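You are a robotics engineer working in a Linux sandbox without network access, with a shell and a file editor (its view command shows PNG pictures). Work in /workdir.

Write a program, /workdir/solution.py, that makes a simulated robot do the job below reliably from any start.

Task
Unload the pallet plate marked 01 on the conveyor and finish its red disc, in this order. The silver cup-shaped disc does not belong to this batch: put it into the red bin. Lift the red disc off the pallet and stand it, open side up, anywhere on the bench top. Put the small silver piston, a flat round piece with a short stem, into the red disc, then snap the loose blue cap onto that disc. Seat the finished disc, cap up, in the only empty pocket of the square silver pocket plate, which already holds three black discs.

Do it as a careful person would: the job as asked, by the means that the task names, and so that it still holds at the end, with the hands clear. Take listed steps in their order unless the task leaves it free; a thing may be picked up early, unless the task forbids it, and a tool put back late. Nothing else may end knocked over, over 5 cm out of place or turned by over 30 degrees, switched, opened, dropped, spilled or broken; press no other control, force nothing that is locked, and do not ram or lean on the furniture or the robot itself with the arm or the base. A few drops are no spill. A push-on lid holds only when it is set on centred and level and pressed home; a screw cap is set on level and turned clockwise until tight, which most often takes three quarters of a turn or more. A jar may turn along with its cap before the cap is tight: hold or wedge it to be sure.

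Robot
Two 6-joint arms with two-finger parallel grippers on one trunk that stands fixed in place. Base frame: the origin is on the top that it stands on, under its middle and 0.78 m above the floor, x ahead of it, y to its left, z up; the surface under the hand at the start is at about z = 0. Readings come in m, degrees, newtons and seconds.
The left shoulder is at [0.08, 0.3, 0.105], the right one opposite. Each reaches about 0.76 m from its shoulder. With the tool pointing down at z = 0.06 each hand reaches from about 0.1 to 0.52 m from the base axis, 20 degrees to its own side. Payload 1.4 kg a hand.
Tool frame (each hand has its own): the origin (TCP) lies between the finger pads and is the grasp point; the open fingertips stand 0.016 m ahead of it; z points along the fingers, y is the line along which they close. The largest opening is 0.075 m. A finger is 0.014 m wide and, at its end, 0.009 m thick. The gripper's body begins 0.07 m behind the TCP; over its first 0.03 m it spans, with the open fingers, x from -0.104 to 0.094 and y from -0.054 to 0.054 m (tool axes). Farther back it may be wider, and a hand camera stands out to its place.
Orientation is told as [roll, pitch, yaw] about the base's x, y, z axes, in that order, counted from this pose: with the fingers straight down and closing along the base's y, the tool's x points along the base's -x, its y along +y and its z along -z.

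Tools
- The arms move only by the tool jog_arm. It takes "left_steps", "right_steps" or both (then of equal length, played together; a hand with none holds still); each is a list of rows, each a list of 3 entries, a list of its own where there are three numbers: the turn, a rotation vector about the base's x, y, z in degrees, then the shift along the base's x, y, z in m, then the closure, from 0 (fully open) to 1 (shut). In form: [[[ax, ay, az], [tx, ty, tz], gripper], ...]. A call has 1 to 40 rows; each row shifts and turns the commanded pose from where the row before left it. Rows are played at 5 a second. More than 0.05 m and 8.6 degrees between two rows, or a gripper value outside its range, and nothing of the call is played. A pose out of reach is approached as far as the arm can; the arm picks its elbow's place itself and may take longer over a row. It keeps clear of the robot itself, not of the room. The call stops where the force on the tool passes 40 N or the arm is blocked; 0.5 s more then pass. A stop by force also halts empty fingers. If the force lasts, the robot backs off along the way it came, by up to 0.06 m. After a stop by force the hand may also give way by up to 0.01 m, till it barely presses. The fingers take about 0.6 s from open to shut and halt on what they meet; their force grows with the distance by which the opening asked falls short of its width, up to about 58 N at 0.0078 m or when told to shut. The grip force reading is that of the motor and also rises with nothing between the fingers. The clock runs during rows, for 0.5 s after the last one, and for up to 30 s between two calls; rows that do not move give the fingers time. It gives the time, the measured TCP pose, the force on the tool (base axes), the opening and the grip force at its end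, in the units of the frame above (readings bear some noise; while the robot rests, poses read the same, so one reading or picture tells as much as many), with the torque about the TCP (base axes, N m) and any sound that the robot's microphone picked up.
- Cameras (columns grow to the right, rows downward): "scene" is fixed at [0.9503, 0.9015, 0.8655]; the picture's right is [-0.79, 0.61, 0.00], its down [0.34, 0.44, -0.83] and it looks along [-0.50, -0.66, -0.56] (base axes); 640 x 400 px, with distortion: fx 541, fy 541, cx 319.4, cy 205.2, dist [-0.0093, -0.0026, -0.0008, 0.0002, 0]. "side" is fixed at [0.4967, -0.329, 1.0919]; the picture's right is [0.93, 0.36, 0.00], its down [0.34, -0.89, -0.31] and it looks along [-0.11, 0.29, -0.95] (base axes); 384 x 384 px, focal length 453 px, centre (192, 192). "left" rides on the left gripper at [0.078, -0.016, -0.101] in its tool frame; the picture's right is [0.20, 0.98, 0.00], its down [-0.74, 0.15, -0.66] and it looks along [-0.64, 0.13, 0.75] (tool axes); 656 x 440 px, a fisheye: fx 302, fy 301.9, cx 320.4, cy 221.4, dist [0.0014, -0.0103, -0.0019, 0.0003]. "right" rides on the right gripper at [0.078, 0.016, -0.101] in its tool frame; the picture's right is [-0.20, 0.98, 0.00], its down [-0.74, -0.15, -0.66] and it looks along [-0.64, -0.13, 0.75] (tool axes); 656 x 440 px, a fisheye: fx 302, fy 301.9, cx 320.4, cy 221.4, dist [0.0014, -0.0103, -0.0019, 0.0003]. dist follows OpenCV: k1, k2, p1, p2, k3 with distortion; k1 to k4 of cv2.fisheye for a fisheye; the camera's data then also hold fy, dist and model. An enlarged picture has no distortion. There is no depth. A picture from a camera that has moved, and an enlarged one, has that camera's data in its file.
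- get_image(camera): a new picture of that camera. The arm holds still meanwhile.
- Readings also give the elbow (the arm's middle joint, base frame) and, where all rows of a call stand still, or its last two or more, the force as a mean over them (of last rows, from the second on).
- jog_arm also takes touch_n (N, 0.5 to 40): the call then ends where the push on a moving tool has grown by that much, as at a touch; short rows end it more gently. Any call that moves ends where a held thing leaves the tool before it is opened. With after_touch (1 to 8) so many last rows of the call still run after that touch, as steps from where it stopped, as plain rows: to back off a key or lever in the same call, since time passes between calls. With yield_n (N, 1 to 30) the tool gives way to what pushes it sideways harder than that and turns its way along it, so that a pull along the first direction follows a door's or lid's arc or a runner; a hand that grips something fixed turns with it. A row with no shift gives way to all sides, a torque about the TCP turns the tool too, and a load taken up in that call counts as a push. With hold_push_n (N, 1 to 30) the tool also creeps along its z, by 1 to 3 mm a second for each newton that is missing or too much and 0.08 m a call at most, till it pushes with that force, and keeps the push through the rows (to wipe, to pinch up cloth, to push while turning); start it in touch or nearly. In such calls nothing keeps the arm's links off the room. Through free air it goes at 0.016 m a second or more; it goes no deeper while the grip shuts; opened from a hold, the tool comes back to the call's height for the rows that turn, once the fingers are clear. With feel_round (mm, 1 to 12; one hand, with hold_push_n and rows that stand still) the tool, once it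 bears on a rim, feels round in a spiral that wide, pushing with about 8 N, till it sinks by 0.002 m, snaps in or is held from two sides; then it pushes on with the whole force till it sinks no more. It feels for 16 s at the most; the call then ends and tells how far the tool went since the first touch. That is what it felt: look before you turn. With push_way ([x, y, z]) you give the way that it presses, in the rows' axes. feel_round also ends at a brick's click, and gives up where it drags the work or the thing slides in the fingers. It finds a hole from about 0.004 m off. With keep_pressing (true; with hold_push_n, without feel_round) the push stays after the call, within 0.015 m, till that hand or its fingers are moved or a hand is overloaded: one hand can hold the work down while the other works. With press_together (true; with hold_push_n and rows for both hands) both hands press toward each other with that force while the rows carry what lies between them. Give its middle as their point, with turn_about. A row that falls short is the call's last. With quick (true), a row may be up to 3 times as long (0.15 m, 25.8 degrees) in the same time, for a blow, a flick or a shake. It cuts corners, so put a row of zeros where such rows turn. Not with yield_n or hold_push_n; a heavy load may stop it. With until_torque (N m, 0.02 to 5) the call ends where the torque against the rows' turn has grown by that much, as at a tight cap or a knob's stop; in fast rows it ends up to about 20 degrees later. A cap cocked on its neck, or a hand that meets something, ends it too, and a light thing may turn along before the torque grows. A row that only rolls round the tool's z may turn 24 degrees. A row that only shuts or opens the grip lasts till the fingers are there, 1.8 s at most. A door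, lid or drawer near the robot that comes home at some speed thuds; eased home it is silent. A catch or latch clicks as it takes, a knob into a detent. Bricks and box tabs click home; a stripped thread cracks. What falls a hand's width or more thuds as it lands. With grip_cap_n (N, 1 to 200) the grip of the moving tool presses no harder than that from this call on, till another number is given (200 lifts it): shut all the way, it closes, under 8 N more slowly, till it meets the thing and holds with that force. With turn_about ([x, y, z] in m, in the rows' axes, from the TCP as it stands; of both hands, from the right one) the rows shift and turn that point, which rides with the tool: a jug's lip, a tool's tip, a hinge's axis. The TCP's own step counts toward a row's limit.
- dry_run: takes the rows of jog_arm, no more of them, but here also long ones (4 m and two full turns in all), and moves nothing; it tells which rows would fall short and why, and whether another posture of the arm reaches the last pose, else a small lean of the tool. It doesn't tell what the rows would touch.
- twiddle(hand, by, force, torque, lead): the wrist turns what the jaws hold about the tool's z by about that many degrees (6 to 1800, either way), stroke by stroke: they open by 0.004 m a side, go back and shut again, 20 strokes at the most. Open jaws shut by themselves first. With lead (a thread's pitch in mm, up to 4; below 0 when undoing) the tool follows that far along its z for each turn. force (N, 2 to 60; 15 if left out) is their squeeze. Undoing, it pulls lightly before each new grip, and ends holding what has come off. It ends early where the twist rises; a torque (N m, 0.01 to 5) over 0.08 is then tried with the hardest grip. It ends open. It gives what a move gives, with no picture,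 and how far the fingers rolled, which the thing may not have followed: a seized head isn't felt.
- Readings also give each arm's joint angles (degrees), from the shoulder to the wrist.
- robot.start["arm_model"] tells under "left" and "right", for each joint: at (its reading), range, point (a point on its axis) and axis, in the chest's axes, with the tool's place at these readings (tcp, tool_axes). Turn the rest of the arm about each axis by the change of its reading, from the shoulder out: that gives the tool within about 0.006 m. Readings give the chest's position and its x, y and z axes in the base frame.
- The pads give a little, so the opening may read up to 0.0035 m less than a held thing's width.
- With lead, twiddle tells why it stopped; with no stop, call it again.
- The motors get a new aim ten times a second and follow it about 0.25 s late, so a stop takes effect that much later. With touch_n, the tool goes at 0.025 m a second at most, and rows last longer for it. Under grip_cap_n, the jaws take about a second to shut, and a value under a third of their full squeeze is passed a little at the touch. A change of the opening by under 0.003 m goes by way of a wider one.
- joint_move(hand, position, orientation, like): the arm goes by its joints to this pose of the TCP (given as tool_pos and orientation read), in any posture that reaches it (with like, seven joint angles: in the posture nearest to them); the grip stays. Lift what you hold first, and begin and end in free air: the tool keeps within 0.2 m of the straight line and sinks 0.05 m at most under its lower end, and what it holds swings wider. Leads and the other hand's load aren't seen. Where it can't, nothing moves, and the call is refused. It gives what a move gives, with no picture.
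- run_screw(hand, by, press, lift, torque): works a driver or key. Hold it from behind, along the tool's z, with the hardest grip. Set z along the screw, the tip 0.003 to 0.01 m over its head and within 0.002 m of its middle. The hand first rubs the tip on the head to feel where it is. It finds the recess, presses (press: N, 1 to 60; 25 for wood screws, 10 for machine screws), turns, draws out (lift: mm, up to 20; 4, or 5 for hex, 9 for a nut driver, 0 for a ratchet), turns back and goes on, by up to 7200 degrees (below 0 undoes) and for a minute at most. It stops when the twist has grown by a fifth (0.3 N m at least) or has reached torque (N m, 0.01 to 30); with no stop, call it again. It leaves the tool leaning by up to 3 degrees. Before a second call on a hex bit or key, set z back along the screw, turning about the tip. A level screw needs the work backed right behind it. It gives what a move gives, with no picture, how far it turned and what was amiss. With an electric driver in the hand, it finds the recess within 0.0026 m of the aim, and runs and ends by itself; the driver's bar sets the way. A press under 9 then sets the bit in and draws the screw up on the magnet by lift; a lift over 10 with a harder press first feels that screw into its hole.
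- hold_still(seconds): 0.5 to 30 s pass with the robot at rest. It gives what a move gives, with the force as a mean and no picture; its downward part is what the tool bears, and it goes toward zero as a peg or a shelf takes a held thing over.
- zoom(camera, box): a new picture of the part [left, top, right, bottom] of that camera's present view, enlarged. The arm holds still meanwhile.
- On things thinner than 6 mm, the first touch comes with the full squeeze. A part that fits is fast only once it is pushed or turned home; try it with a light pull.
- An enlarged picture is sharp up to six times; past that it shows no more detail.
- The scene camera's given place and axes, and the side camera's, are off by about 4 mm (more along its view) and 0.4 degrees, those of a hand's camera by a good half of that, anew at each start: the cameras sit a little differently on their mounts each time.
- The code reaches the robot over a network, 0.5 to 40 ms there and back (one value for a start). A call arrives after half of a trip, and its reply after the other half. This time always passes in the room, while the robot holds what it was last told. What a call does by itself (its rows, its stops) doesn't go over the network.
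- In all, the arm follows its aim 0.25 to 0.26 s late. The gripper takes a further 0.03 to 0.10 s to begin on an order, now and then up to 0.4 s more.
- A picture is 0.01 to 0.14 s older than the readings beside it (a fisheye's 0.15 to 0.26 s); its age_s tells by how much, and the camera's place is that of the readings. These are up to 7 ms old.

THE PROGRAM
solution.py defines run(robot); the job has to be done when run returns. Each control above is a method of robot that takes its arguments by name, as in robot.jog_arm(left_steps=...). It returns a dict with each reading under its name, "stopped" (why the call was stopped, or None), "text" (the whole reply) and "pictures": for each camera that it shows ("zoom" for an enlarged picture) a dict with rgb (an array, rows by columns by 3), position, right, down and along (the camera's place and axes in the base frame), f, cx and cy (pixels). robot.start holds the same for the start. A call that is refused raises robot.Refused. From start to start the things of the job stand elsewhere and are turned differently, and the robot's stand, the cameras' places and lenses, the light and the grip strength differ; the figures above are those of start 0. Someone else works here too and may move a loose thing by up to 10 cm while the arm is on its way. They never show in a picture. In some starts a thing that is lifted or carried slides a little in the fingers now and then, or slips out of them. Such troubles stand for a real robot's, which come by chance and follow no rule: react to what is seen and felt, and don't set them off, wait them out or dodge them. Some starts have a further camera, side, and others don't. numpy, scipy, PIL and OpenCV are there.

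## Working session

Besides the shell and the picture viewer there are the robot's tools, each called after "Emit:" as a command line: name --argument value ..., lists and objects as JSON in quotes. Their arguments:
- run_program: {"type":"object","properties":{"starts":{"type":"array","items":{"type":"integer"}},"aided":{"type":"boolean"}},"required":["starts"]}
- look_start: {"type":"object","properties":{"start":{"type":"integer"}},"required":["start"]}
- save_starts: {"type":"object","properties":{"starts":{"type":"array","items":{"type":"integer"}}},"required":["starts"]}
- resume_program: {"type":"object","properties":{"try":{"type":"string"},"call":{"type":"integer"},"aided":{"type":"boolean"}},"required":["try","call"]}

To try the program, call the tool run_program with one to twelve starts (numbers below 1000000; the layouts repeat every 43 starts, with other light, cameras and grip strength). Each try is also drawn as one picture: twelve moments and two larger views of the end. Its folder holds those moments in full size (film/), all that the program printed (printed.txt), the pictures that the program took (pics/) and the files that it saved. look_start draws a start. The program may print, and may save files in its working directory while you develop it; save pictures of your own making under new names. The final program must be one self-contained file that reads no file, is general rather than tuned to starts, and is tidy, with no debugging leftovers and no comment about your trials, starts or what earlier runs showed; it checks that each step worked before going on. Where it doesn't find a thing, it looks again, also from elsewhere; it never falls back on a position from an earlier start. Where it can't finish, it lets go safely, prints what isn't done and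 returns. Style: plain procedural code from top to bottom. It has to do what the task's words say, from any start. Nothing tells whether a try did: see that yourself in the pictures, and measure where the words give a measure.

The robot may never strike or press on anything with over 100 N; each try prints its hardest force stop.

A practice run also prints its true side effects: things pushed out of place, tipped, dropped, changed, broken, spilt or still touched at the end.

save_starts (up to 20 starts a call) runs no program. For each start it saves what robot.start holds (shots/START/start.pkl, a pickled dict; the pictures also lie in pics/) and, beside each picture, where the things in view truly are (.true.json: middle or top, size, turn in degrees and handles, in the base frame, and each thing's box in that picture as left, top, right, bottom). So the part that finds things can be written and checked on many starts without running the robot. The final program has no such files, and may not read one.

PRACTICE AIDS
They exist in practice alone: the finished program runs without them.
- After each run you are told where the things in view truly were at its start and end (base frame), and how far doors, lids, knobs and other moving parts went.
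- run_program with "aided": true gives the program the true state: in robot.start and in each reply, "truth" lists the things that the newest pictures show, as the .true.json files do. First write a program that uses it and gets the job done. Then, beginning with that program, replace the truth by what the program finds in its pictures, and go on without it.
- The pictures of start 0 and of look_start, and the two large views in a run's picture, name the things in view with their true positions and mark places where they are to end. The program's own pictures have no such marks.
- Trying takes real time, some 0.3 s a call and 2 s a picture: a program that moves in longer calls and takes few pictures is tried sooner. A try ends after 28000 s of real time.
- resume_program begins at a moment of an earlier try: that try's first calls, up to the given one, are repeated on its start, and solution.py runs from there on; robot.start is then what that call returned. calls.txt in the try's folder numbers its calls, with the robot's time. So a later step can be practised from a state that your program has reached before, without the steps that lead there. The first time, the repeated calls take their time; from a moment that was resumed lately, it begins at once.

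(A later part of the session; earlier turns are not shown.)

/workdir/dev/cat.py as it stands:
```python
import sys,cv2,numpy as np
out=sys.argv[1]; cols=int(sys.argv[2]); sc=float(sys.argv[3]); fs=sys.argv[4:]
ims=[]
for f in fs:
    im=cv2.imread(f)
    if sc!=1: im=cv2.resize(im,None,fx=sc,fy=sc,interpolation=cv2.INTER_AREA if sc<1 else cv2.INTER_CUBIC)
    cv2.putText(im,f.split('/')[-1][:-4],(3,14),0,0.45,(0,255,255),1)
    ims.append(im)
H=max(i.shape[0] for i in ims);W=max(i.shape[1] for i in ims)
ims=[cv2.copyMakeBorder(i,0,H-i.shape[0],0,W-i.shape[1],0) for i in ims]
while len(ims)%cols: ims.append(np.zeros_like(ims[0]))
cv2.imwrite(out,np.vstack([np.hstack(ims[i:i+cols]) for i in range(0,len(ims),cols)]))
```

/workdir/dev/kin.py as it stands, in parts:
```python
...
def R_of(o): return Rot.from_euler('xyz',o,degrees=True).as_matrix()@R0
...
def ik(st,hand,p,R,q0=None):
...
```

View /workdir/tmp/a.png

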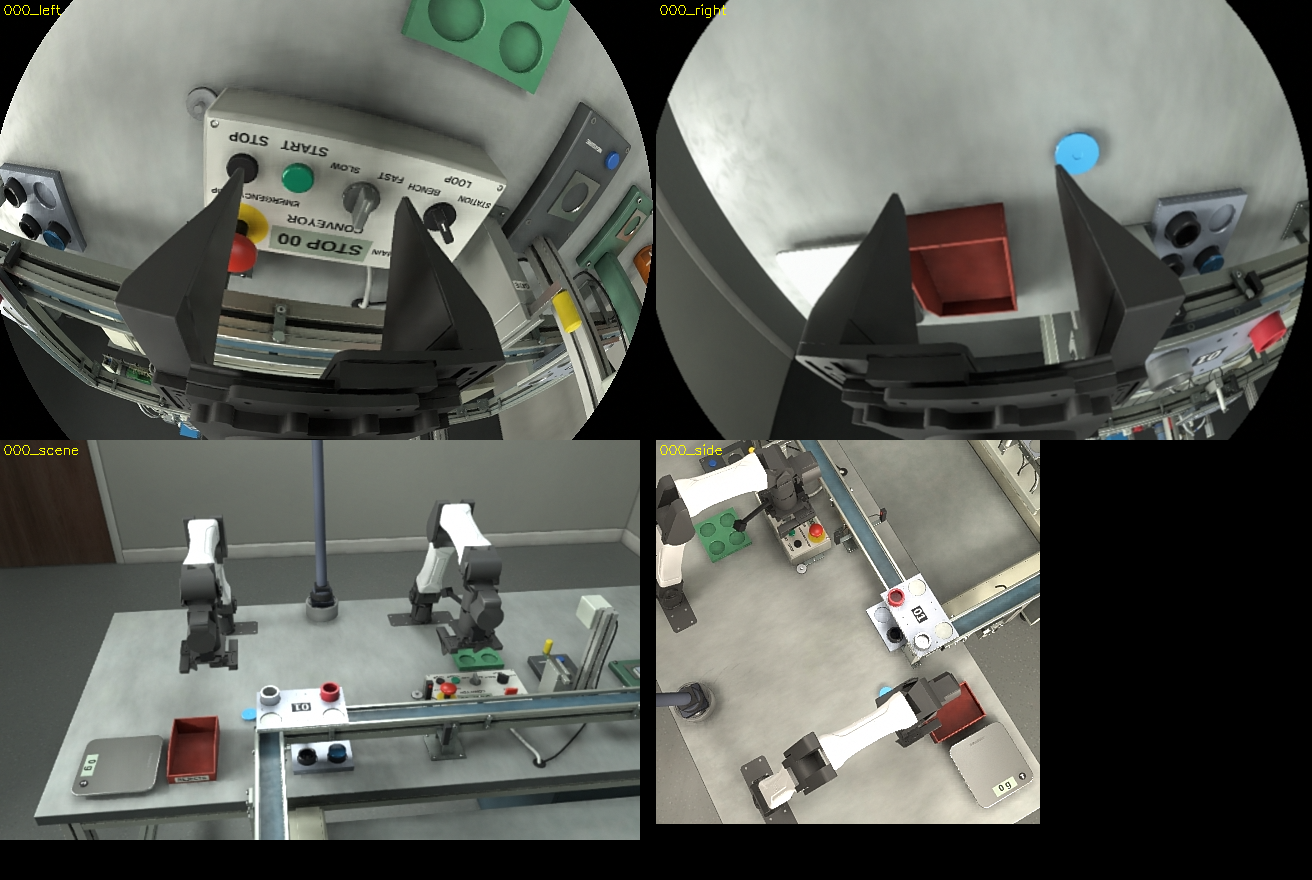

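```bash
cd /workdir; cat > tmp/t.py <<'E'
exec(open('dev/kin.py').read())
st=pickle.load(open('shots/0/start.pkl','rb'))
print(st['arm_model']['left'])
for z in (.1,.15,.2,.25,.3):
    o=f'z{z}: '
    for r in (.12,.16,.2,.25,.3,.35):
        best=None
        for t in range(-30,60,2):
            q,m=ik(st,'left',np.array([.06+r,.3,z]),R_of([0,-t,0]))
            if m>3: best=t;break
        o+=f' r{r}:{best}'
    print(o)
print(st['text'][:1500])
import json
print(json.dumps(json.load(open('shots/3/pics/000_scene.true.json')))[:2500])
E
python tmp/t.py
```

```text
{'at': [0.25, 24.58, 0.0, 76.11, 78.82, 89.62, 0.46], 'range': [[-148.0, 173.0], [-88.0, 118.0], [0.0, 0.0], [2.0, 175.0], [-88.0, 88.0], [2.0, 178.0], [-118.0, 118.0]], 'point': [[0.06, 0.3, -0.0409], [0.08, 0.2999, 0.0], [0.08, 0.2999, 0.0], [0.1898, 0.2994, 0.2401], [0.4417, 0.2983, 0.2536], [0.4818, 0.2981, 0.18], [0.4426, 0.2981, 0.1443]], 'axis': [[0.0, 0.0, -1.0], [0.0044, 1.0, 0.0], [0.0, 0.0, 0.0], [0.0044, 1.0, 0.0], [0.0044, 1.0, 0.0], [1.0, -0.0044, 0.0086], [-0.0085, 0.0067, 0.9999]], 'slides': [False, False, False, False, False, False, False], 'tcp': [0.3997, 0.297, 0.013], 'tool_axes': [[-1.0, -0.0036, -0.0085], [-0.0035, 1.0, -0.0067], [0.0085, -0.0067, -0.9999]]}
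z0.1:  r0.12:-24 r0.16:-22 r0.2:-20 r0.25:-16 r0.3:-10 r0.35:-6
z0.15:  r0.12:4 r0.16:-2 r0.2:-4 r0.25:-4 r0.3:0 r0.35:4
z0.2:  r0.12:22 r0.16:16 r0.2:12 r0.25:10 r0.3:10 r0.35:14
z0.25:  r0.12:36 r0.16:30 r0.2:24 r0.25:22 r0.3:22 r0.35:22
z0.3:  r0.12:48 r0.16:40 r0.2:36 r0.25:32 r0.3:32 r0.35:32
time_s: 0.0
left_tool_pos: [0.3997, 0.2969, 0.118]
left_orientation: [-0.4, -0.5, 0.2]
left_force: [0.2, 0.1, 0.7]
left_ft_torque: [-0.01, -0.01, -0.01]
left_gripper_width: 0.0749
left_finger_force: 0.1
left_joint angles: [0.3, 24.6, 0.0, 76.1, 78.8, 89.6, 0.5]
left_elbow: [0.1891, 0.3004, 0.3486]
right_tool_pos: [0.3989, -0.2979, 0.131]
right_orientation: [0.2, -0.3, -0.2]
right_force: [-1.7, -0.5, -0.3]
right_ft_torque: [0.05, -0.01, 0.01]
right_gripper_width: 0.075
right_finger_force: 0.0
right_joint angles: [0.2, 24.8, 0.0, 72.8, 82.1, 89.8, 0.4]
right_elbow: [0.1899, -0.2995, 0.344]
chest position: [0.0002, 0.0, 0.1051]
chest axes: [[1.0, 0.0, 0.0], [0.0, 1.0, 0.0], [0.0, 0.0, 1.0]]
{"time_s": 0.0, "things": [{"name": "disc", "centre": [0.564, -0.165, 0.161], "size": [0.04, 0.04, 0.025], "yaw": 0.0, "tilt": 0, "foot_top_z": [0.149, 0.174], "box": [260, 245, 280, 266]}, {"name": "rejects bin", "centre": [0.567, -0.34, 0.025], "size": [0.15, 0.1, 0.05], "yaw": 0.0, "tilt": 0, "foot_top_z": [0.0, 0.05], "box": [167, 276, 220, 344]}, {"name": "disc", "centre": [0.564, -0.039, 0.161], "size": [0.04, 0.04, 0.025], "yaw": 0.0, "tilt": 0, "foot_top_z": [0.149, 0.174], "box": [320, 242, 339, 263]}, {"name": "work bench", "top": [0.225, 0.25, 0.0], "size": [0.57, 1.76], "yaw": 0.0}, {"name": "piston", "centre": [0.414, 0.201, 0.008], "size": [0.029, 0.029, 0.016], "yaw": 81.0, "tilt": 0, "foot_top_z": [0.0, 0.016], "box": [411, 250, 423, 259]}, {"name": "silver plate second pocket",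 "top": [0.544, -0.027, 0.008], "size": [0.044, 0.044], "yaw": 0.0}, {"name": "conveyor start button", "centre": [0.432, 0.288, 0.06], "handles": [[0.432, 0.288, 0.063]], "moves": "slides", "axis": [0.0, 0.0, -1.0], "now": -0.0, "shut_open": [0.0, 0.004], "box": [451, 237, 460, 243]}, {"name": "belt speed dial", "centre": [0.441, 0.335, 0.064], "handles": [[0.441, 0.335, 0.069]], "moves": "turns", "axis": [0.0, 0.0, -1.0], "pivot": [0.441, 0.335, 0.055], "now": 0.0, "shut_open": [-45.0, 45.0], "box": [469, 233, 481, 246]}, {"name": "conveyor stop button", "centre": [0.432, 0.249, 0.06], "handles": [[0.432, 0.249, 0.063]], "moves": "slides", "axis": [0.0, 0.0, -1.0], "now": -0.0, "shut_open": [0.0, 0.004], "box": [435, 238, 445, 245]}, {"name": "emergency stop", "centre": [0.49, 0.249, 0.081], "handles": [[0.49, 0.249, 0.086]], "moves": "slides", "axis": [0.0, 0.0, -1.0], "now": 0.0, "shut_open": [0.0, 0.008], "box": [440, 242, 457, 259]}, {"name": "destination switch", "centre": [0.443, 0.403, 0.064], "handles": [[0.443, 0.403, 0.069]], "moves": "turns", "axis": [0.0, 0.0, -1.0], "pivot": [0.443, 0.403, 0.055], "now": -45.0, "shut_open": [-45.0, 45.0], "box": [497, 232, 509, 244]}, {"name": "cap", "centre": [0.447, -0.22, 0.004], "size": [0.04, 0.04, 0.008], "yaw": 0.0, "tilt": 0, "foot_top_z": [0.0, 0.008], "box": [242, 269, 256, 280]}, {"name": "main switch", "centre": [0.496, 0.403, 0.064], "handles": [[0.496, 0.403, 0.069]], "moves": "turns", "axis": [0.0, 0.0, -1.0], "pivot": [0.496, 0.403, 0.055], "now": 90.0, "shut_open": [0.0, 90.0], "box": [504, 248, 518, 255]}, {"name": "disc tray", "centre": [0.265, 0.4, 0.008], "size": [0.124, 0.124, 0.015], "yaw": 0.0, "
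```

```bash
cd /workdir; df -h . | tail -1; du -sh runs shots; ls runs/007_start28; ls runs/007_start28/pics | grep png | tr '\n' ' '; cat runs/007_start28/calls.txt | head -12; cat runs/007_start28/pics/$(ls runs/007_start28/pics | grep zoom.json | head -1)
```

```text
/dev/vda        252G  2.0G   80G   3% /
393M	runs
176M	shots
calls.txt
film
film.png
log.pkl
out.txt
pics
printed.txt
solution.py
000_left.png 000_right.png 000_scene.png 000_side.png 005_right.png 008_right.png 009_zoom.png 012_zoom.png 013_zoom.png 016_zoom.png 018_zoom.png 023_right.png 026_zoom.png 030_right.png 035_left.png 038_zoom.png 041_zoom.png 042_zoom.png 045_zoom.png 047_zoom.png 054_zoom.png 057_zoom.png 058_zoom.png 061_zoom.png 063_zoom.png 1 2.2 s jog_arm
2 4.5 s jog_arm
3 5.3 s jog_arm
4 5.3 s get_image
5 6.4 s jog_arm
6 7.2 s jog_arm
7 7.3 s get_image
8 7.3 s zoom
9 8.8 s jog_arm
10 9.6 s jog_arm
11 9.6 s zoom
12 9.6 s zoom
{"position": [0.4138, -0.0732, 0.2241], "right": [-0.4028, 0.8936, 0.1978], "down": [0.0599, -0.1901, 0.98], "along": [0.9134, 0.4065, 0.0231], "f": 768.8, "cx": 295.9, "cy": 490.8, "age_s": 0.231}
```

```bash
cd /workdir/runs/007_start28/pics; python ../../../dev/cat.py ../../../tmp/a.png 4 0.55 005_right.png 008_right.png 009_zoom.png 012_zoom.png 023_right.png 035_left.png 038_zoom.png 041_zoom.png
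```

```text
(no output)
```

View /workdir/tmp/a.png

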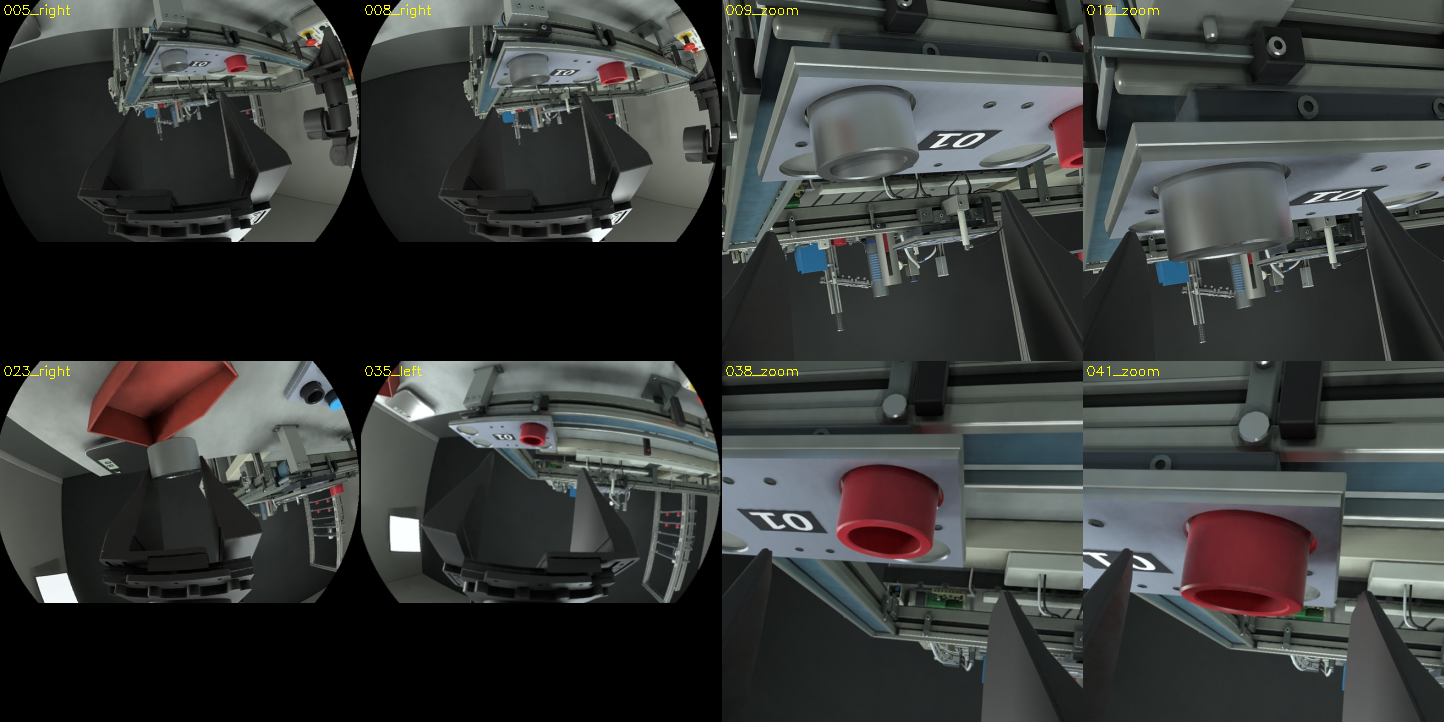

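```bash
mkdir -p /workdir/src; cd /workdir/src; cat > p0_head.py <<'E'
"""Unload pallet 01, finish its red disc and seat it in the pocket plate.

The arms' readings are off by some degrees, so every thing is measured with the
camera of the hand that is about to handle it, and every sighting of an upright
thing also refines that arm's joint offsets. Lengths are in m unless a name or a
table says mm.
"""
from types import SimpleNamespace

import cv2
import numpy as np
from scipy import ndimage
from scipy.optimize import least_squares
from scipy.spatial import cKDTree
from scipy.spatial.transform import Rotation

MM = 1e-3
UP = np.array([0.0, 0.0, 1.0])
FLAT = np.array([1.0, 1.0, 0.0])
STILL = np.zeros(3)
HANDS = ("left", "right")
OUTWARD = {"left": 1, "right": -1}
FULL_OPENING = 0.075
TURNING_JOINTS = [0, 1, 3, 4, 5, 6]
OFFSET_SPREAD = np.array([0.6, 1.2, 1.2, 2.0, 2.0, 1.5])
E
cat > p1_move.py <<'E'


# ---------------------------------------------------------------- geometry

def unit(v):
    return v / np.maximum(np.linalg.norm(v, axis=-1, keepdims=True), 1e-12)


def rotation(vector):
    return cv2.Rodrigues(np.asarray(vector, float))[0]


def turn_between(start, end):
    """The rotation vector that takes the axes start to the axes end."""
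    return Rotation.from_matrix(end @ start.T).as_rotvec()


def tool_axes(yaw, tilt, roll=0.0):
    """Axes of a hand that faces yaw, its fingers tilted forward from straight down."""
    turn = Rotation.from_euler("xyz", [roll, -tilt, yaw], degrees=True)
    return turn.as_matrix() @ np.diag([-1.0, 1.0, -1.0])


def heading(yaw):
    return np.array([np.cos(np.radians(yaw)), np.sin(np.radians(yaw)), 0.0])


def bearing(vector):
    return np.degrees(np.arctan2(vector[1], vector[0]))


def apart(a, b):
    """Level distance between two places."""
    return np.linalg.norm((np.asarray(a) - b) * FLAT, axis=-1)


def lean(axis):
    """Degrees between an axis and the vertical."""
    return np.degrees(np.arccos(np.clip(axis[2], -1, 1)))


def across(axis):
    """Two directions square to an axis and to each other."""
    first = unit(np.cross(axis, np.eye(3)[np.abs(axis).argmin()]))
    return first, np.cross(axis, first)


# -------------------------------------------------------------- kinematics

def arm_base(job, hand):
    return np.array(job.arms[hand]["point"][0]) * FLAT


def forward(job, hand, joints):
    """The TCP's place and axes at these joint angles, and each joint's point and axis."""
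    arm = job.arms[hand]
    turn, shift, points, axes = np.eye(3), job.chest.copy(), [], []
    for i in TURNING_JOINTS:
        axis, point = unit(np.array(arm["axis"][i])), np.array(arm["point"][i])
        points.append(turn @ point + shift)
        axes.append(turn @ axis)
        step = rotation(axis * np.radians(joints[i] - arm["at"][i]))
        shift = shift + turn @ (point - step @ point)
        turn = turn @ step
    return turn @ arm["tcp"] + shift, turn @ np.array(arm["tool_axes"]).T, np.array(points), np.array(axes)


def inverse(job, hand, pos, axes):
    """The joint readings that truly give this pose, and the degrees they keep from their limits."""
    joints = np.array([-bearing(pos - arm_base(job, hand)), 25, 0, 75, 60, 90, 0.0])
    for _ in range(40):
        at, facing, points, hinges = forward(job, hand, joints + job.offset[hand])
        miss = np.r_[pos - at, 0.2 * turn_between(facing, axes)]
        if np.linalg.norm(miss) < 5e-5:
            low, high = np.array(job.arms[hand]["range"]).T
            return joints, np.minimum(joints - low, high - joints)[TURNING_JOINTS].min()
        slopes = np.c_[np.cross(hinges, at - points), 0.2 * hinges].T
        change = np.linalg.solve(slopes.T @ slopes + 1e-5 * np.eye(6), slopes.T @ miss)
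        joints[TURNING_JOINTS] += np.degrees(change) * min(1, 0.4 / np.abs(change).max())
    return joints, -99.0


def corrected(job, hand, joints, pos, axes):
    """Where a frame that rides on the hand truly is, given where it is read."""
    read_pos, read_axes = forward(job, hand, joints)[:2]
    true_pos, true_axes = forward(job, hand, joints + job.offset[hand])[:2]
    turn = true_axes @ read_axes.T
    return true_pos + turn @ (pos - read_pos), turn @ axes


def read_pose(readings, hand):
    roll, pitch, yaw = readings[hand + "_orientation"]
    return np.array(readings[hand + "_tool_pos"]), tool_axes(yaw, -pitch, roll)


def joint_angles(job, hand):
    return np.array(job.readings[hand + "_joint angles"])


def pose(job, hand):
    return corrected(job, hand, joint_angles(job, hand), *read_pose(job.readings, hand))


def opening(job, hand):
    return job.readings[hand + "_gripper_width"]


# ------------------------------------------------------------------ motion

def play(job, rows, **options):
    """Play the (turn, shift) rows of each hand, with the closure that it was last given."""
    count = max(len(some) for some in rows.values())
    steps = {hand + "_steps": [[np.degrees(turn).tolist(), np.asarray(shift).tolist(), job.closure[hand]]
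                               for turn, shift in some + [(STILL, STILL)] * (count - len(some))]
             for hand, some in rows.items()}
    for first in range(0, count, 40):
        reply = job.robot.jog_arm(**{key: some[first:first + 40] for key, some in steps.items()}, **options)
        job.readings.update(reply)
        if reply["stopped"]:
            break
    return reply


def shift(job, hand, by, turn=STILL, step=0.02, **options):
    """Move in a straight line from where the hand stands."""
    count = int(max(1, np.ceil(np.linalg.norm(by) / step), np.ceil(np.degrees(np.linalg.norm(turn)) / 4)))
    return play(job, {hand: [(turn / count, by / count)] * count + [(STILL, STILL)]}, **options)


def swing_rows(job, hand, pos, axes, step):
    """Rows that take a hand to a pose, in an arc round its arm's base."""
    base = arm_base(job, hand)
    start_pos, start_axes = read_pose(job.readings, hand)
    end_pos, end_axes = forward(job, hand, inverse(job, hand, pos, axes)[0])[:2]
    swing = UP * np.radians(bearing(end_pos - base) - bearing(start_pos - base))
    stretch = rotation(-swing) @ (end_pos - base) - (start_pos - base)
    twist = turn_between(start_axes, rotation(-swing) @ end_axes)
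    length = np.hypot(np.linalg.norm(stretch), abs(swing[2]) * max(apart(start_pos, base), apart(end_pos, base)))
    count = int(max(length / step, np.degrees(abs(swing[2]) + np.linalg.norm(twist)) / 7)) + 1
    path = [(rotation(swing * t) @ (start_pos - base + stretch * t), rotation(swing * t) @ rotation(twist * t))
            for t in np.linspace(0, 1, count + 1)]
    return [(turn_between(a[1], b[1]), b[0] - a[0]) for a, b in zip(path, path[1:])] + [(STILL, STILL)]


def move(job, hand, pos, axes, step=0.03, **options):
    return play(job, {hand: swing_rows(job, hand, pos, axes, step)}, **options)


def set_opening(job, hand, width):
    """Give the fingers a new aim; they go there with the hand's next rows."""
    job.closure[hand] = float(np.clip(1 - width / FULL_OPENING, 0, 1))


def station(job, hand, yaw, reach=0.22, height=0.2, tilt=14):
    """A raised pose near the arm's base, facing outward."""
    return arm_base(job, hand) + reach * heading(yaw) + height * UP, tool_axes(yaw, tilt)


def new_job(robot):
    start = robot.start
    job = SimpleNamespace(
        robot=robot, readings=dict(start), arms=start["arm_model"], chest=np.array(start["chest position"]),
        offset={hand: np.zeros(7) for hand in HANDS}, doubt={hand: np.diag(OFFSET_SPREAD ** 2) for hand in HANDS},
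        closure={hand: 0.0 for hand in HANDS})
    return job
E
cat > dbg.py <<'E'


# ---- dev only
import pickle as _pk, time as _time
class _Log:
    def __init__(s,robot): s.r=robot; s.L=[('start',{},_strip(robot.start))]; s.Refused=robot.Refused; s.start=robot.start; s.truth={}; s.note(robot.start)
    def note(s,r):
        for t in r.get('truth') or []:
            s.truth.setdefault(t['name'],[]).append((len(s.L)-1,t))
    def __getattr__(s,n):
        def f(**k):
            r=getattr(s.r,n)(**k); s.L.append((n,k,_strip(r))); s.note(r)
            ex=[l for l in (r.get('text') or '').split('\n') if l and not l.startswith(('left_','right_','chest','time_s','left joints','right joints'))] if n not in('zoom','get_image') else []
            if ex: say('      #',' | '.join(ex)[:260])
            return r
        return f
def _strip(r):
    r=dict(r)
    if r.get('pictures'): r['pictures']={c:{k:v for k,v in p.items() if k!='rgb'} for c,p in r['pictures'].items()}
    return r
_RB=[None]; _EX=[]
def say(*a):
    a=[np.round(x*1e3,1).tolist() if isinstance(x,np.ndarray) else round(float(x),3) if isinstance(x,(float,np.floating)) else x for x in a]
    print(len(_RB[0].L)-1 if _RB[0] else 0,*a,file=open('out.txt','a'))
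def keep(tag,**k): _EX.append((len(_RB[0].L)-1,tag,k))
_run=run
def run(robot):
    rb=_RB[0]=_Log(robot); t=_time.time(); c=_time.process_time()
    try: _run(rb)
    finally:
        say('real',_time.time()-t,'cpu',_time.process_time()-c); _pk.dump((rb.L,_EX),open('log.pkl','wb'))
E
cat > s1.py <<'E'
def run(robot):
    job=new_job(robot)
    rows={}
    for h in HANDS:
        set_opening(job,h,0)
        p,R=pose(job,h); yaw=bearing(p-arm_base(job,h))
        rows[h]=swing_rows(job,h,*station(job,h,yaw),.03)
    play(job,rows)
    for l,r in ((-25,-15),(-60,-55),(15,25),(45,60)):
        play(job,{'left':swing_rows(job,'left',*station(job,'left',l),.03),'right':swing_rows(job,'right',*station(job,'right',r),.03)})
        for h in HANDS:
            if (h,l)!=('left',45): robot.get_image(camera=h)
E
cat p0_head.py p1_move.py s1.py dbg.py > ../solution.py
```

```text
(no output)
```

Emit:
run_program --starts '[3,27,20,38,9,36]' --aided true

```text
start 3: the program ran to its end; ended at 10 s after 12 calls; force stops 0; side effects: none; picture: runs/015_start3/film.png
truly, at the start (base frame, m): disc middle [0.564, -0.165, 0.161], turned 0.0 degrees; rejects bin middle [0.567, -0.34, 0.025], turned 0.0 degrees; disc middle [0.564, -0.039, 0.161], turned 0.0 degrees; work bench top [0.225, 0.25, 0.0], turned 0.0 degrees; piston middle [0.414, 0.201, 0.008], turned 81.0 degrees; silver plate second pocket top [0.544, -0.027, 0.008], turned 0.0 degrees; conveyor start button middle [0.432, 0.288, 0.06], slid to -0.0 (shut 0.0, open 0.004); belt speed dial middle [0.441, 0.335, 0.064], turned to 0.0 degrees (shut -45.0, open 45.0); conveyor stop button middle [0.432, 0.249, 0.06], slid to -0.0 (shut 0.0, open 0.004); emergency stop middle [0.49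, 0.249, 0.081], slid to 0.0 (shut 0.0, open 0.008); destination switch middle [0.443, 0.403, 0.064], turned to -45.0 degrees (shut -45.0, open 45.0); cap middle [0.447, -0.22, 0.004], turned 0.0 degrees; main switch middle [0.496, 0.403, 0.064], turned to 90.0 degrees (shut 0.0, open 90.0); disc tray middle [0.265, 0.4, 0.008], turned 0.0 degrees; pallet gate middle [0.471, 0.5, 0.135], slid to 0.0 (shut 0.0, open 0.024); disc middle [0.544, -0.093, 0.019], turned 0.0 degrees
truly, at the end (base frame, m): disc middle [0.564, -0.165, 0.161], turned 0.0 degrees; rejects bin middle [0.567, -0.34, 0.025], turned 0.0 degrees; disc middle [0.564, -0.039, 0.161], turned 0.0 degrees; work bench top [0.225, 0.25, 0.0], turned 0.0 degrees; piston middle [0.414, 0.201, 0.008], turned 81.0 degrees; silver plate second pocket top [0.544, -0.027, 0.008], turned 0.0 degrees; disc tray middle [0.265, 0.4, 0.008], turned 0.0 degrees; measure button middle [0.336, 0.61, 0.027], slid to -0.0 (shut 0.0, open 0.004); pallet gate middle [0.471, 0.5, 0.135], slid to 0.0 (shut 0.0, open 0.024); destination switch middle [0.443, 0.403, 0.064], turned to -45.0 degrees (shut -45.0, open 45.0); belt speed dial middle [0.441, 0.335, 0.064], turned to 0.0 degrees (shut -45.0, open 45.0); conveyor start button middle [0.432, 0.288, 0.06], slid to -0.0 (shut 0.0, open 0.004); main switch middle [0.496, 0.403, 0.064], turned to 90.0 degrees (shut 0.0, open 90.0); conveyor stop button middle [0.432, 0.249, 0.06], slid to -0.0 (shut 0.0, open 0.004); cap middle [0.447, -0.22, 0.004], turned 0.0 degrees; emergency stop middle [0.49, 0.249, 0.081], slid to 0.0 (shut 0.0, open 0.008)
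truly, parts that move: conveyor start button slides from 0 (shut) to 4 (open) mm: -0 at the start, -0 to -0 on the way, -0 at the end; belt speed dial turns from -45 (shut) to 45 (open) degrees: 0 at the start, 0 to 0 on the way, 0 at the end; conveyor stop button slides from 0 (shut) to 4 (open) mm: -0 at the start, -0 to -0 on the way, -0 at the end; emergency stop slides from 0 (shut) to 8 (open) mm: 0 at the start, 0 to 0 on the way, 0 at the end; destination switch turns from -45 (shut) to 45 (open) degrees: -45 at the start, -45 to -45 on the way, -45 at the end; main switch turns from 0 (shut) to 90 (open) degrees: 90 at the start, 90 to 90 on the way, 90 at the end; pallet gate slides from 0 (shut) to 24 (open) mm: 0 at the start, 0 to 0 on the way, 0 at the end; measure button slides from 0 (shut) to 4 (open) mm: -0 at the start, -0 to -0 on the way, -0 at the end

start 27: the program ran to its end; ended at 12 s after 12 calls; force stops 0; side effects: none; picture: runs/015_start27/film.png
truly, at the start (base frame, m): disc middle [0.564, -0.365, 0.161], turned 0.0 degrees; rejects bin middle [0.186, -0.616, 0.025], turned -124.0 degrees; disc middle [0.564, -0.239, 0.161], turned 0.0 degrees; work bench top [0.225, 0.05, 0.0], turned 0.0 degrees; piston middle [0.221, -0.058, 0.008], turned 180.0 degrees; silver plate second pocket top [0.289, -0.227, 0.008], turned 0.0 degrees; pallet gate middle [0.471, 0.3, 0.135], slid to 0.0 (shut 0.0, open 0.024); destination switch middle [0.443, 0.203, 0.064], turned to -45.0 degrees (shut -45.0, open 45.0); main switch middle [0.496, 0.203, 0.064], turned to 90.0 degrees (shut 0.0, open 90.0); measure button middle [0.336, 0.41, 0.027], slid to -0.0 (shut 0.0, open 0.004); cap middle [0.192, -0.42, 0.004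], turned 0.0 degrees; belt speed dial middle [0.441, 0.135, 0.064], turned to 0.0 degrees (shut -45.0, open 45.0); disc tray middle [0.265, 0.2, 0.008], turned 0.0 degrees; conveyor start button middle [0.432, 0.088, 0.06], slid to -0.0 (shut 0.0, open 0.004); conveyor stop button middle [0.432, 0.049, 0.06], slid to -0.0 (shut 0.0, open 0.004); emergency stop middle [0.49, 0.049, 0.081], slid to 0.0 (shut 0.0, open 0.008)
truly, at the end (base frame, m): disc middle [0.564, -0.365, 0.161], turned 0.0 degrees; rejects bin middle [0.186, -0.616, 0.025], turned -124.0 degrees; disc middle [0.564, -0.239, 0.161], turned 0.0 degrees; work bench top [0.225, 0.05, 0.0], turned 0.0 degrees; piston middle [0.221, -0.058, 0.008], turned 180.0 degrees; silver plate second pocket top [0.289, -0.227, 0.008], turned 0.0 degrees; measure button middle [0.336, 0.41, 0.027], slid to -0.0 (shut 0.0, open 0.004); press ram middle [0.4, 0.6, 0.195], slid to 0.0 (shut 0.0, open 0.066); press lever middle [0.435, 0.555, 0.32], turned to -0.0 degrees (shut 0.0, open 90.0); cap middle [0.355, -0.227, 0.031], turned 0.0 degrees; disc middle [0.289, -0.293, 0.019], turned 0.0 degrees; disc middle [0.355, -0.227, 0.019], turned 0.0 degrees; pocket plate middle [0.322, -0.26, 0.008], turned 0.0 degrees; pallet gate middle [0.471, 0.3, 0.135], slid to 0.0 (shut 0.0, open 0.024); disc middle [0.355, -0.293, 0.019], turned 0.0 degrees; disc tray middle [0.265, 0.2, 0.008], turned 0.0 degrees
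truly, parts that move: pallet gate slides from 0 (shut) to 24 (open) mm: 0 at the start, 0 to 0 on the way, 0 at the end; destination switch turns from -45 (shut) to 45 (open) degrees: -45 at the start, -45 to -45 on the way, -45 at the end; main switch turns from 0 (shut) to 90 (open) degrees: 90 at the start, 90 to 90 on the way, 90 at the end; measure button slides from 0 (shut) to 4 (open) mm: -0 at the start, -0 to -0 on the way, -0 at the end; belt speed dial turns from -45 (shut) to 45 (open) degrees: 0 at the start, 0 to 0 on the way, 0 at the end; conveyor start button slides from 0 (shut) to 4 (open) mm: -0 at the start, -0 to -0 on the way, -0 at the end; conveyor stop button slides from 0 (shut) to 4 (open) mm: -0 at the start, -0 to -0 on the way, -0 at the end; emergency stop slides from 0 (shut) to 8 (open) mm: 0 at the start, 0 to 0 on the way, 0 at the end

start 20: the program ran to its end; ended at 10 s after 12 calls; force stops 0; side effects: none; picture: runs/015_start20/film.png
truly, at the start (base frame, m): disc middle [0.564, -0.065, 0.161], turned 0.0 degrees; rejects bin middle [0.28, -0.295, 0.025], turned -26.0 degrees; disc middle [0.564, 0.061, 0.161], turned 0.0 degrees; work bench top [0.225, 0.35, 0.0], turned 0.0 degrees; piston middle [0.116, 0.122, 0.008], turned 100.0 degrees; silver plate second pocket top [0.213, 0.073, 0.008], turned 0.0 degrees; conveyor stop button middle [0.432, 0.349, 0.06], slid to -0.0 (shut 0.0, open 0.004); emergency stop middle [0.49, 0.349, 0.081], slid to 0.0 (shut 0.0, open 0.008); conveyor start button middle [0.432, 0.388, 0.06], slid to -0.0 (shut 0.0, open 0.004); belt speed dial middle [0.441, 0.435, 0.064], turned to 0.0 degrees (shut -45.0, open 45.0); destination switch middle [0.443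, 0.503, 0.064], turned to -45.0 degrees (shut -45.0, open 45.0); main switch middle [0.496, 0.503, 0.064], turned to 90.0 degrees (shut 0.0, open 90.0); parts scale middle [0.588, -0.4, 0.009], turned 0.0 degrees; cap middle [0.279, 0.073, 0.031], turned 0.0 degrees; disc tray middle [0.265, 0.5, 0.008], turned 0.0 degrees; disc middle [0.279, 0.073, 0.019], turned 0.0 degrees
truly, at the end (base frame, m): disc middle [0.564, -0.065, 0.161], turned 0.0 degrees; rejects bin middle [0.28, -0.295, 0.025], turned -26.0 degrees; disc middle [0.564, 0.061, 0.161], turned 0.0 degrees; work bench top [0.225, 0.35, 0.0], turned 0.0 degrees; piston middle [0.116, 0.122, 0.008], turned 100.0 degrees; silver plate second pocket top [0.213, 0.073, 0.008], turned 0.0 degrees; cap middle [0.116, -0.12, 0.004], turned 0.0 degrees; disc tray middle [0.265, 0.5, 0.008], turned 0.0 degrees; disc middle [0.213, 0.007, 0.019], turned 0.0 degrees; disc middle [0.279, 0.007, 0.019], turned 0.0 degrees; pocket plate middle [0.246, 0.04, 0.008], turned 0.0 degrees; belt speed dial middle [0.441, 0.435, 0.064], turned to 0.0 degrees (shut -45.0, open 45.0); cap middle [0.279, 0.073, 0.031], turned 0.0 degrees; destination switch middle [0.443, 0.503, 0.064], turned to -45.0 degrees (shut -45.0, open 45.0); conveyor start button middle [0.432, 0.388, 0.06], slid to -0.0 (shut 0.0, open 0.004); disc middle [0.279, 0.073, 0.019], turned 0.0 degrees
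truly, parts that move: conveyor stop button slides from 0 (shut) to 4 (open) mm: -0 at the start, -0 to -0 on the way, -0 at the end; emergency stop slides from 0 (shut) to 8 (open) mm: 0 at the start, 0 to 0 on the way, 0 at the end; conveyor start button slides from 0 (shut) to 4 (open) mm: -0 at the start, -0 to -0 on the way, -0 at the end; belt speed dial turns from -45 (shut) to 45 (open) degrees: 0 at the start, 0 to 0 on the way, 0 at the end; destination switch turns from -45 (shut) to 45 (open) degrees: -45 at the start, -45 to -45 on the way, -45 at the end; main switch turns from 0 (shut) to 90 (open) degrees: 90 at the start, 90 to 90 on the way, 90 at the end

start 38: the program ran to its end; ended at 11 s after 12 calls; force stops 0; side effects: none; picture: runs/015_start38/film.png
truly, at the start (base frame, m): disc middle [0.564, -0.115, 0.161], turned 0.0 degrees; rejects bin middle [0.456, -0.079, 0.025], turned 122.0 degrees; disc middle [0.564, 0.011, 0.161], turned 0.0 degrees; work bench top [0.225, 0.3, 0.0], turned 0.0 degrees; piston middle [0.238, 0.316, 0.008], turned 145.0 degrees; silver plate second pocket top [0.347, 0.166, 0.008], turned 0.0 degrees; conveyor stop button middle [0.432, 0.299, 0.06], slid to -0.0 (shut 0.0, open 0.004); conveyor start button middle [0.432, 0.338, 0.06], slid to -0.0 (shut 0.0, open 0.004); emergency stop middle [0.49, 0.299, 0.081], slid to 0.0 (shut 0.0, open 0.008); belt speed dial middle [0.441, 0.385, 0.064], turned to 0.0 degrees (shut -45.0, open 45.0); cap middle [0.413, 0.166, 0.031], turned 0.0 degrees; disc middle [0.413, 0.166, 0.019], turned 0.0 degrees; destination switch middle [0.443, 0.453, 0.064], turned to -45.0 degrees (shut -45.0, open 45.0); main switch middle [0.496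, 0.453, 0.064], turned to 90.0 degrees (shut 0.0, open 90.0); pocket plate middle [0.38, 0.133, 0.008], turned 0.0 degrees; disc middle [0.413, 0.1, 0.019], turned 0.0 degrees
truly, at the end (base frame, m): disc middle [0.564, -0.115, 0.161], turned 0.0 degrees; rejects bin middle [0.456, -0.079, 0.025], turned 122.0 degrees; disc middle [0.564, 0.011, 0.161], turned 0.0 degrees; work bench top [0.225, 0.3, 0.0], turned 0.0 degrees; piston middle [0.238, 0.316, 0.008], turned 145.0 degrees; silver plate second pocket top [0.347, 0.166, 0.008], turned 0.0 degrees; disc tray middle [0.265, 0.45, 0.008], turned 0.0 degrees; cap middle [0.25, -0.027, 0.004], turned 0.0 degrees; destination switch middle [0.443, 0.453, 0.064], turned to -45.0 degrees (shut -45.0, open 45.0); belt speed dial middle [0.441, 0.385, 0.064], turned to 0.0 degrees (shut -45.0, open 45.0); pallet gate middle [0.471, 0.55, 0.135], slid to 0.0 (shut 0.0, open 0.024); conveyor start button middle [0.432, 0.338, 0.06], slid to -0.0 (shut 0.0, open 0.004); measure button middle [0.336, 0.66, 0.027], slid to -0.0 (shut 0.0, open 0.004); conveyor stop button middle [0.432, 0.299, 0.06], slid to -0.0 (shut 0.0, open 0.004); main switch middle [0.496, 0.453, 0.064], turned to 90.0 degrees (shut 0.0, open 90.0); disc middle [0.347, 0.1, 0.019], turned 0.0 degrees
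truly, parts that move: conveyor stop button slides from 0 (shut) to 4 (open) mm: -0 at the start, -0 to -0 on the way, -0 at the end; conveyor start button slides from 0 (shut) to 4 (open) mm: -0 at the start, -0 to -0 on the way, -0 at the end; emergency stop slides from 0 (shut) to 8 (open) mm: 0 at the start, 0 to 0 on the way, 0 at the end; belt speed dial turns from -45 (shut) to 45 (open) degrees: 0 at the start, 0 to 0 on the way, 0 at the end; destination switch turns from -45 (shut) to 45 (open) degrees: -45 at the start, -45 to -45 on the way, -45 at the end; main switch turns from 0 (shut) to 90 (open) degrees: 90 at the start, 90 to 90 on the way, 90 at the end; pallet gate slides from 0 (shut) to 24 (open) mm: 0 at the start, 0 to 0 on the way, 0 at the end; measure button slides from 0 (shut) to 4 (open) mm: -0 at the start, -0 to -0 on the way, -0 at the end

start 9: the program ran to its end; ended at 11 s after 12 calls; force stops 0; side effects: none; picture: runs/015_start9/film.png
truly, at the start (base frame, m): disc middle [0.564, 0.035, 0.161], turned 0.0 degrees; rejects bin middle [0.216, -0.159, 0.025], turned -134.0 degrees; disc middle [0.564, 0.161, 0.161], turned 0.0 degrees; work bench top [0.225, 0.45, 0.0], turned 0.0 degrees; piston middle [0.256, 0.392, 0.008], turned -75.0 degrees; silver plate second pocket top [0.286, 0.173, 0.008], turned 0.0 degrees; cap middle [0.352, 0.173, 0.031], turned 0.0 degrees; conveyor stop button middle [0.432, 0.449, 0.06], slid to -0.0 (shut 0.0, open 0.004); disc middle [0.352, 0.173, 0.019], turned 0.0 degrees; emergency stop middle [0.49, 0.449, 0.081], slid to 0.0 (shut 0.0, open 0.008); conveyor start button middle [0.432, 0.488, 0.06], slid to -0.0 (shut 0.0, open 0.004); pocket plate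 middle [0.319, 0.14, 0.008], turned 0.0 degrees; parts scale middle [0.588, -0.3, 0.009], turned 0.0 degrees; disc middle [0.352, 0.107, 0.019], turned 0.0 degrees; disc middle [0.286, 0.107, 0.019], turned 0.0 degrees; belt speed dial middle [0.441, 0.535, 0.064], turned to 0.0 degrees (shut -45.0, open 45.0)
truly, at the end (base frame, m): disc middle [0.564, 0.035, 0.161], turned 0.0 degrees; rejects bin middle [0.216, -0.159, 0.025], turned -134.0 degrees; disc middle [0.564, 0.161, 0.161], turned 0.0 degrees; work bench top [0.225, 0.45, 0.0], turned 0.0 degrees; piston middle [0.256, 0.392, 0.008], turned -75.0 degrees; silver plate second pocket top [0.286, 0.173, 0.008], turned 0.0 degrees; cap middle [0.189, -0.02, 0.004], turned 0.0 degrees; disc tray middle [0.265, 0.6, 0.008], turned 0.0 degrees; conveyor stop button middle [0.432, 0.449, 0.06], slid to -0.0 (shut 0.0, open 0.004); conveyor start button middle [0.432, 0.488, 0.06], slid to -0.0 (shut 0.0, open 0.004); belt speed dial middle [0.441, 0.535, 0.064], turned to 0.0 degrees (shut -45.0, open 45.0); destination switch middle [0.443, 0.603, 0.064], turned to -45.0 degrees (shut -45.0, open 45.0); emergency stop middle [0.49, 0.449, 0.081], slid to 0.0 (shut 0.0, open 0.008); disc middle [0.286, 0.107, 0.019], turned 0.0 degrees; disc middle [0.352, 0.107, 0.019], turned 0.0 degrees; main switch middle [0.496, 0.603, 0.064], turned to 90.0 degrees (shut 0.0, open 90.0)
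truly, parts that move: conveyor stop button slides from 0 (shut) to 4 (open) mm: -0 at the start, -0 to -0 on the way, -0 at the end; emergency stop slides from 0 (shut) to 8 (open) mm: 0 at the start, 0 to 0 on the way, 0 at the end; conveyor start button slides from 0 (shut) to 4 (open) mm: -0 at the start, -0 to -0 on the way, -0 at the end; belt speed dial turns from -45 (shut) to 45 (open) degrees: 0 at the start, 0 to 0 on the way, 0 at the end; destination switch turns from -45 (shut) to 45 (open) degrees: -45 at the start, -45 to -45 on the way, -45 at the end; main switch turns from 0 (shut) to 90 (open) degrees: 90 at the start, 90 to 90 on the way, 90 at the end

start 36: the program ran to its end; ended at 10 s after 12 calls; force stops 0; side effects: none; picture: runs/015_start36/film.png
truly, at the start (base frame, m): disc middle [0.564, -0.065, 0.161], turned 0.0 degrees; rejects bin middle [0.547, -0.24, 0.025], turned 0.0 degrees; disc middle [0.564, 0.061, 0.161], turned 0.0 degrees; work bench top [0.225, 0.35, 0.0], turned 0.0 degrees; piston middle [0.458, 0.097, 0.008], turned -166.0 degrees; silver plate second pocket top [0.524, 0.073, 0.008], turned 0.0 degrees; conveyor stop button middle [0.432, 0.349, 0.06], slid to -0.0 (shut 0.0, open 0.004); emergency stop middle [0.49, 0.349, 0.081], slid to 0.0 (shut 0.0, open 0.008); conveyor start button middle [0.432, 0.388, 0.06], slid to -0.0 (shut 0.0, open 0.004); belt speed dial middle [0.441, 0.435, 0.064], turned to 0.0 degrees (shut -45.0, open 45.0); destination switch middle [0.443, 0.503, 0.064], turned to -45.0 degrees (shut -45.0, open 45.0); cap middle [0.427, -0.12, 0.004], turned 0.0 degrees; main switch middle [0.496, 0.503, 0.064], turned to 90.0 degrees (shut 0.0, open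 90.0); parts scale middle [0.588, -0.4, 0.009], turned 0.0 degrees; disc tray middle [0.265, 0.5, 0.008], turned 0.0 degrees; cap middle [0.59, 0.073, 0.031], turned 0.0 degrees
truly, at the end (base frame, m): disc middle [0.564, -0.065, 0.161], turned 0.0 degrees; rejects bin middle [0.547, -0.24, 0.025], turned 0.0 degrees; disc middle [0.564, 0.061, 0.161], turned 0.0 degrees; work bench top [0.225, 0.35, 0.0], turned 0.0 degrees; piston middle [0.458, 0.097, 0.008], turned -166.0 degrees; silver plate second pocket top [0.524, 0.073, 0.008], turned 0.0 degrees; disc tray middle [0.265, 0.5, 0.008], turned 0.0 degrees; belt speed dial middle [0.441, 0.435, 0.064], turned to 0.0 degrees (shut -45.0, open 45.0); conveyor start button middle [0.432, 0.388, 0.06], slid to -0.0 (shut 0.0, open 0.004); destination switch middle [0.443, 0.503, 0.064], turned to -45.0 degrees (shut -45.0, open 45.0); conveyor stop button middle [0.432, 0.349, 0.06], slid to -0.0 (shut 0.0, open 0.004); pallet gate middle [0.471, 0.6, 0.135], slid to 0.0 (shut 0.0, open 0.024); emergency stop middle [0.49, 0.349, 0.081], slid to 0.0 (shut 0.0, open 0.008); main switch middle [0.496, 0.503, 0.064], turned to 90.0 degrees (shut 0.0, open 90.0); cap middle [0.427, -0.12, 0.004], turned 0.0 degrees; measure button middle [0.336, 0.71, 0.027], slid to -0.0 (shut 0.0, open 0.004)
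truly, parts that move: conveyor stop button slides from 0 (shut) to 4 (open) mm: -0 at the start, -0 to -0 on the way, -0 at the end; emergency stop slides from 0 (shut) to 8 (open) mm: 0 at the start, 0 to 0 on the way, 0 at the end; conveyor start button slides from 0 (shut) to 4 (open) mm: -0 at the start, -0 to -0 on the way, -0 at the end; belt speed dial turns from -45 (shut) to 45 (open) degrees: 0 at the start, 0 to 0 on the way, 0 at the end; destination switch turns from -45 (shut) to 45 (open) degrees: -45 at the start, -45 to -45 on the way, -45 at the end; main switch turns from 0 (shut) to 90 (open) degrees: 90 at the start, 90 to 90 on the way, 90 at the end; pallet gate slides from 0 (shut) to 24 (open) mm: 0 at the start, 0 to 0 on the way, 0 at the end; measure button slides from 0 (shut) to 4 (open) mm: -0 at the start, -0 to -0 on the way, -0 at the end
```

```bash
cd /workdir; ls runs; tail -n 5 runs/01[5-9]*/out.txt runs/02*/out.txt
```

```text
004_start0
005_start23
005_start28
006_start28
007_start28
008_start28
009_start28
010_start28
011_start28
012_start28
013_start28
014_start28
015_start20
015_start27
015_start3
015_start36
015_start38
015_start9
==> runs/015_start20/out.txt <==
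12 real 31.833 cpu 0.194

==> runs/015_start27/out.txt <==
12 real 34.339 cpu 0.175

==> runs/015_start3/out.txt <==
12 real 33.206 cpu 0.194

==> runs/015_start36/out.txt <==
12 real 26.41 cpu 0.199

==> runs/015_start38/out.txt <==
12 real 31.92 cpu 0.188

==> runs/015_start9/out.txt <==
12 real 26.72 cpu 0.19tail: cannot open 'runs/02*/out.txt' for reading: No such file or directory
```

```bash
cd /workdir; ls runs/015_start3/pics | grep png | tr '\n' ' '; f(){ for n in 003_left 006_left 009_left 007_right 004_right 010_right 012_right; do ls runs/015_start$1/pics/$n.png; done; }; python dev/cat.py tmp/a.png 3 0.8 $(ls runs/015_start3/pics/0*_{left,right}.png | grep -v 000_) $(ls runs/015_start20/pics/0*_{left,right}.png | grep -v 000_ | tail -5)
```

```text
000_left.png 000_right.png 000_scene.png 000_side.png 003_left.png 004_right.png 007_left.png 008_right.png 010_left.png 011_right.png 014_right.png 
```

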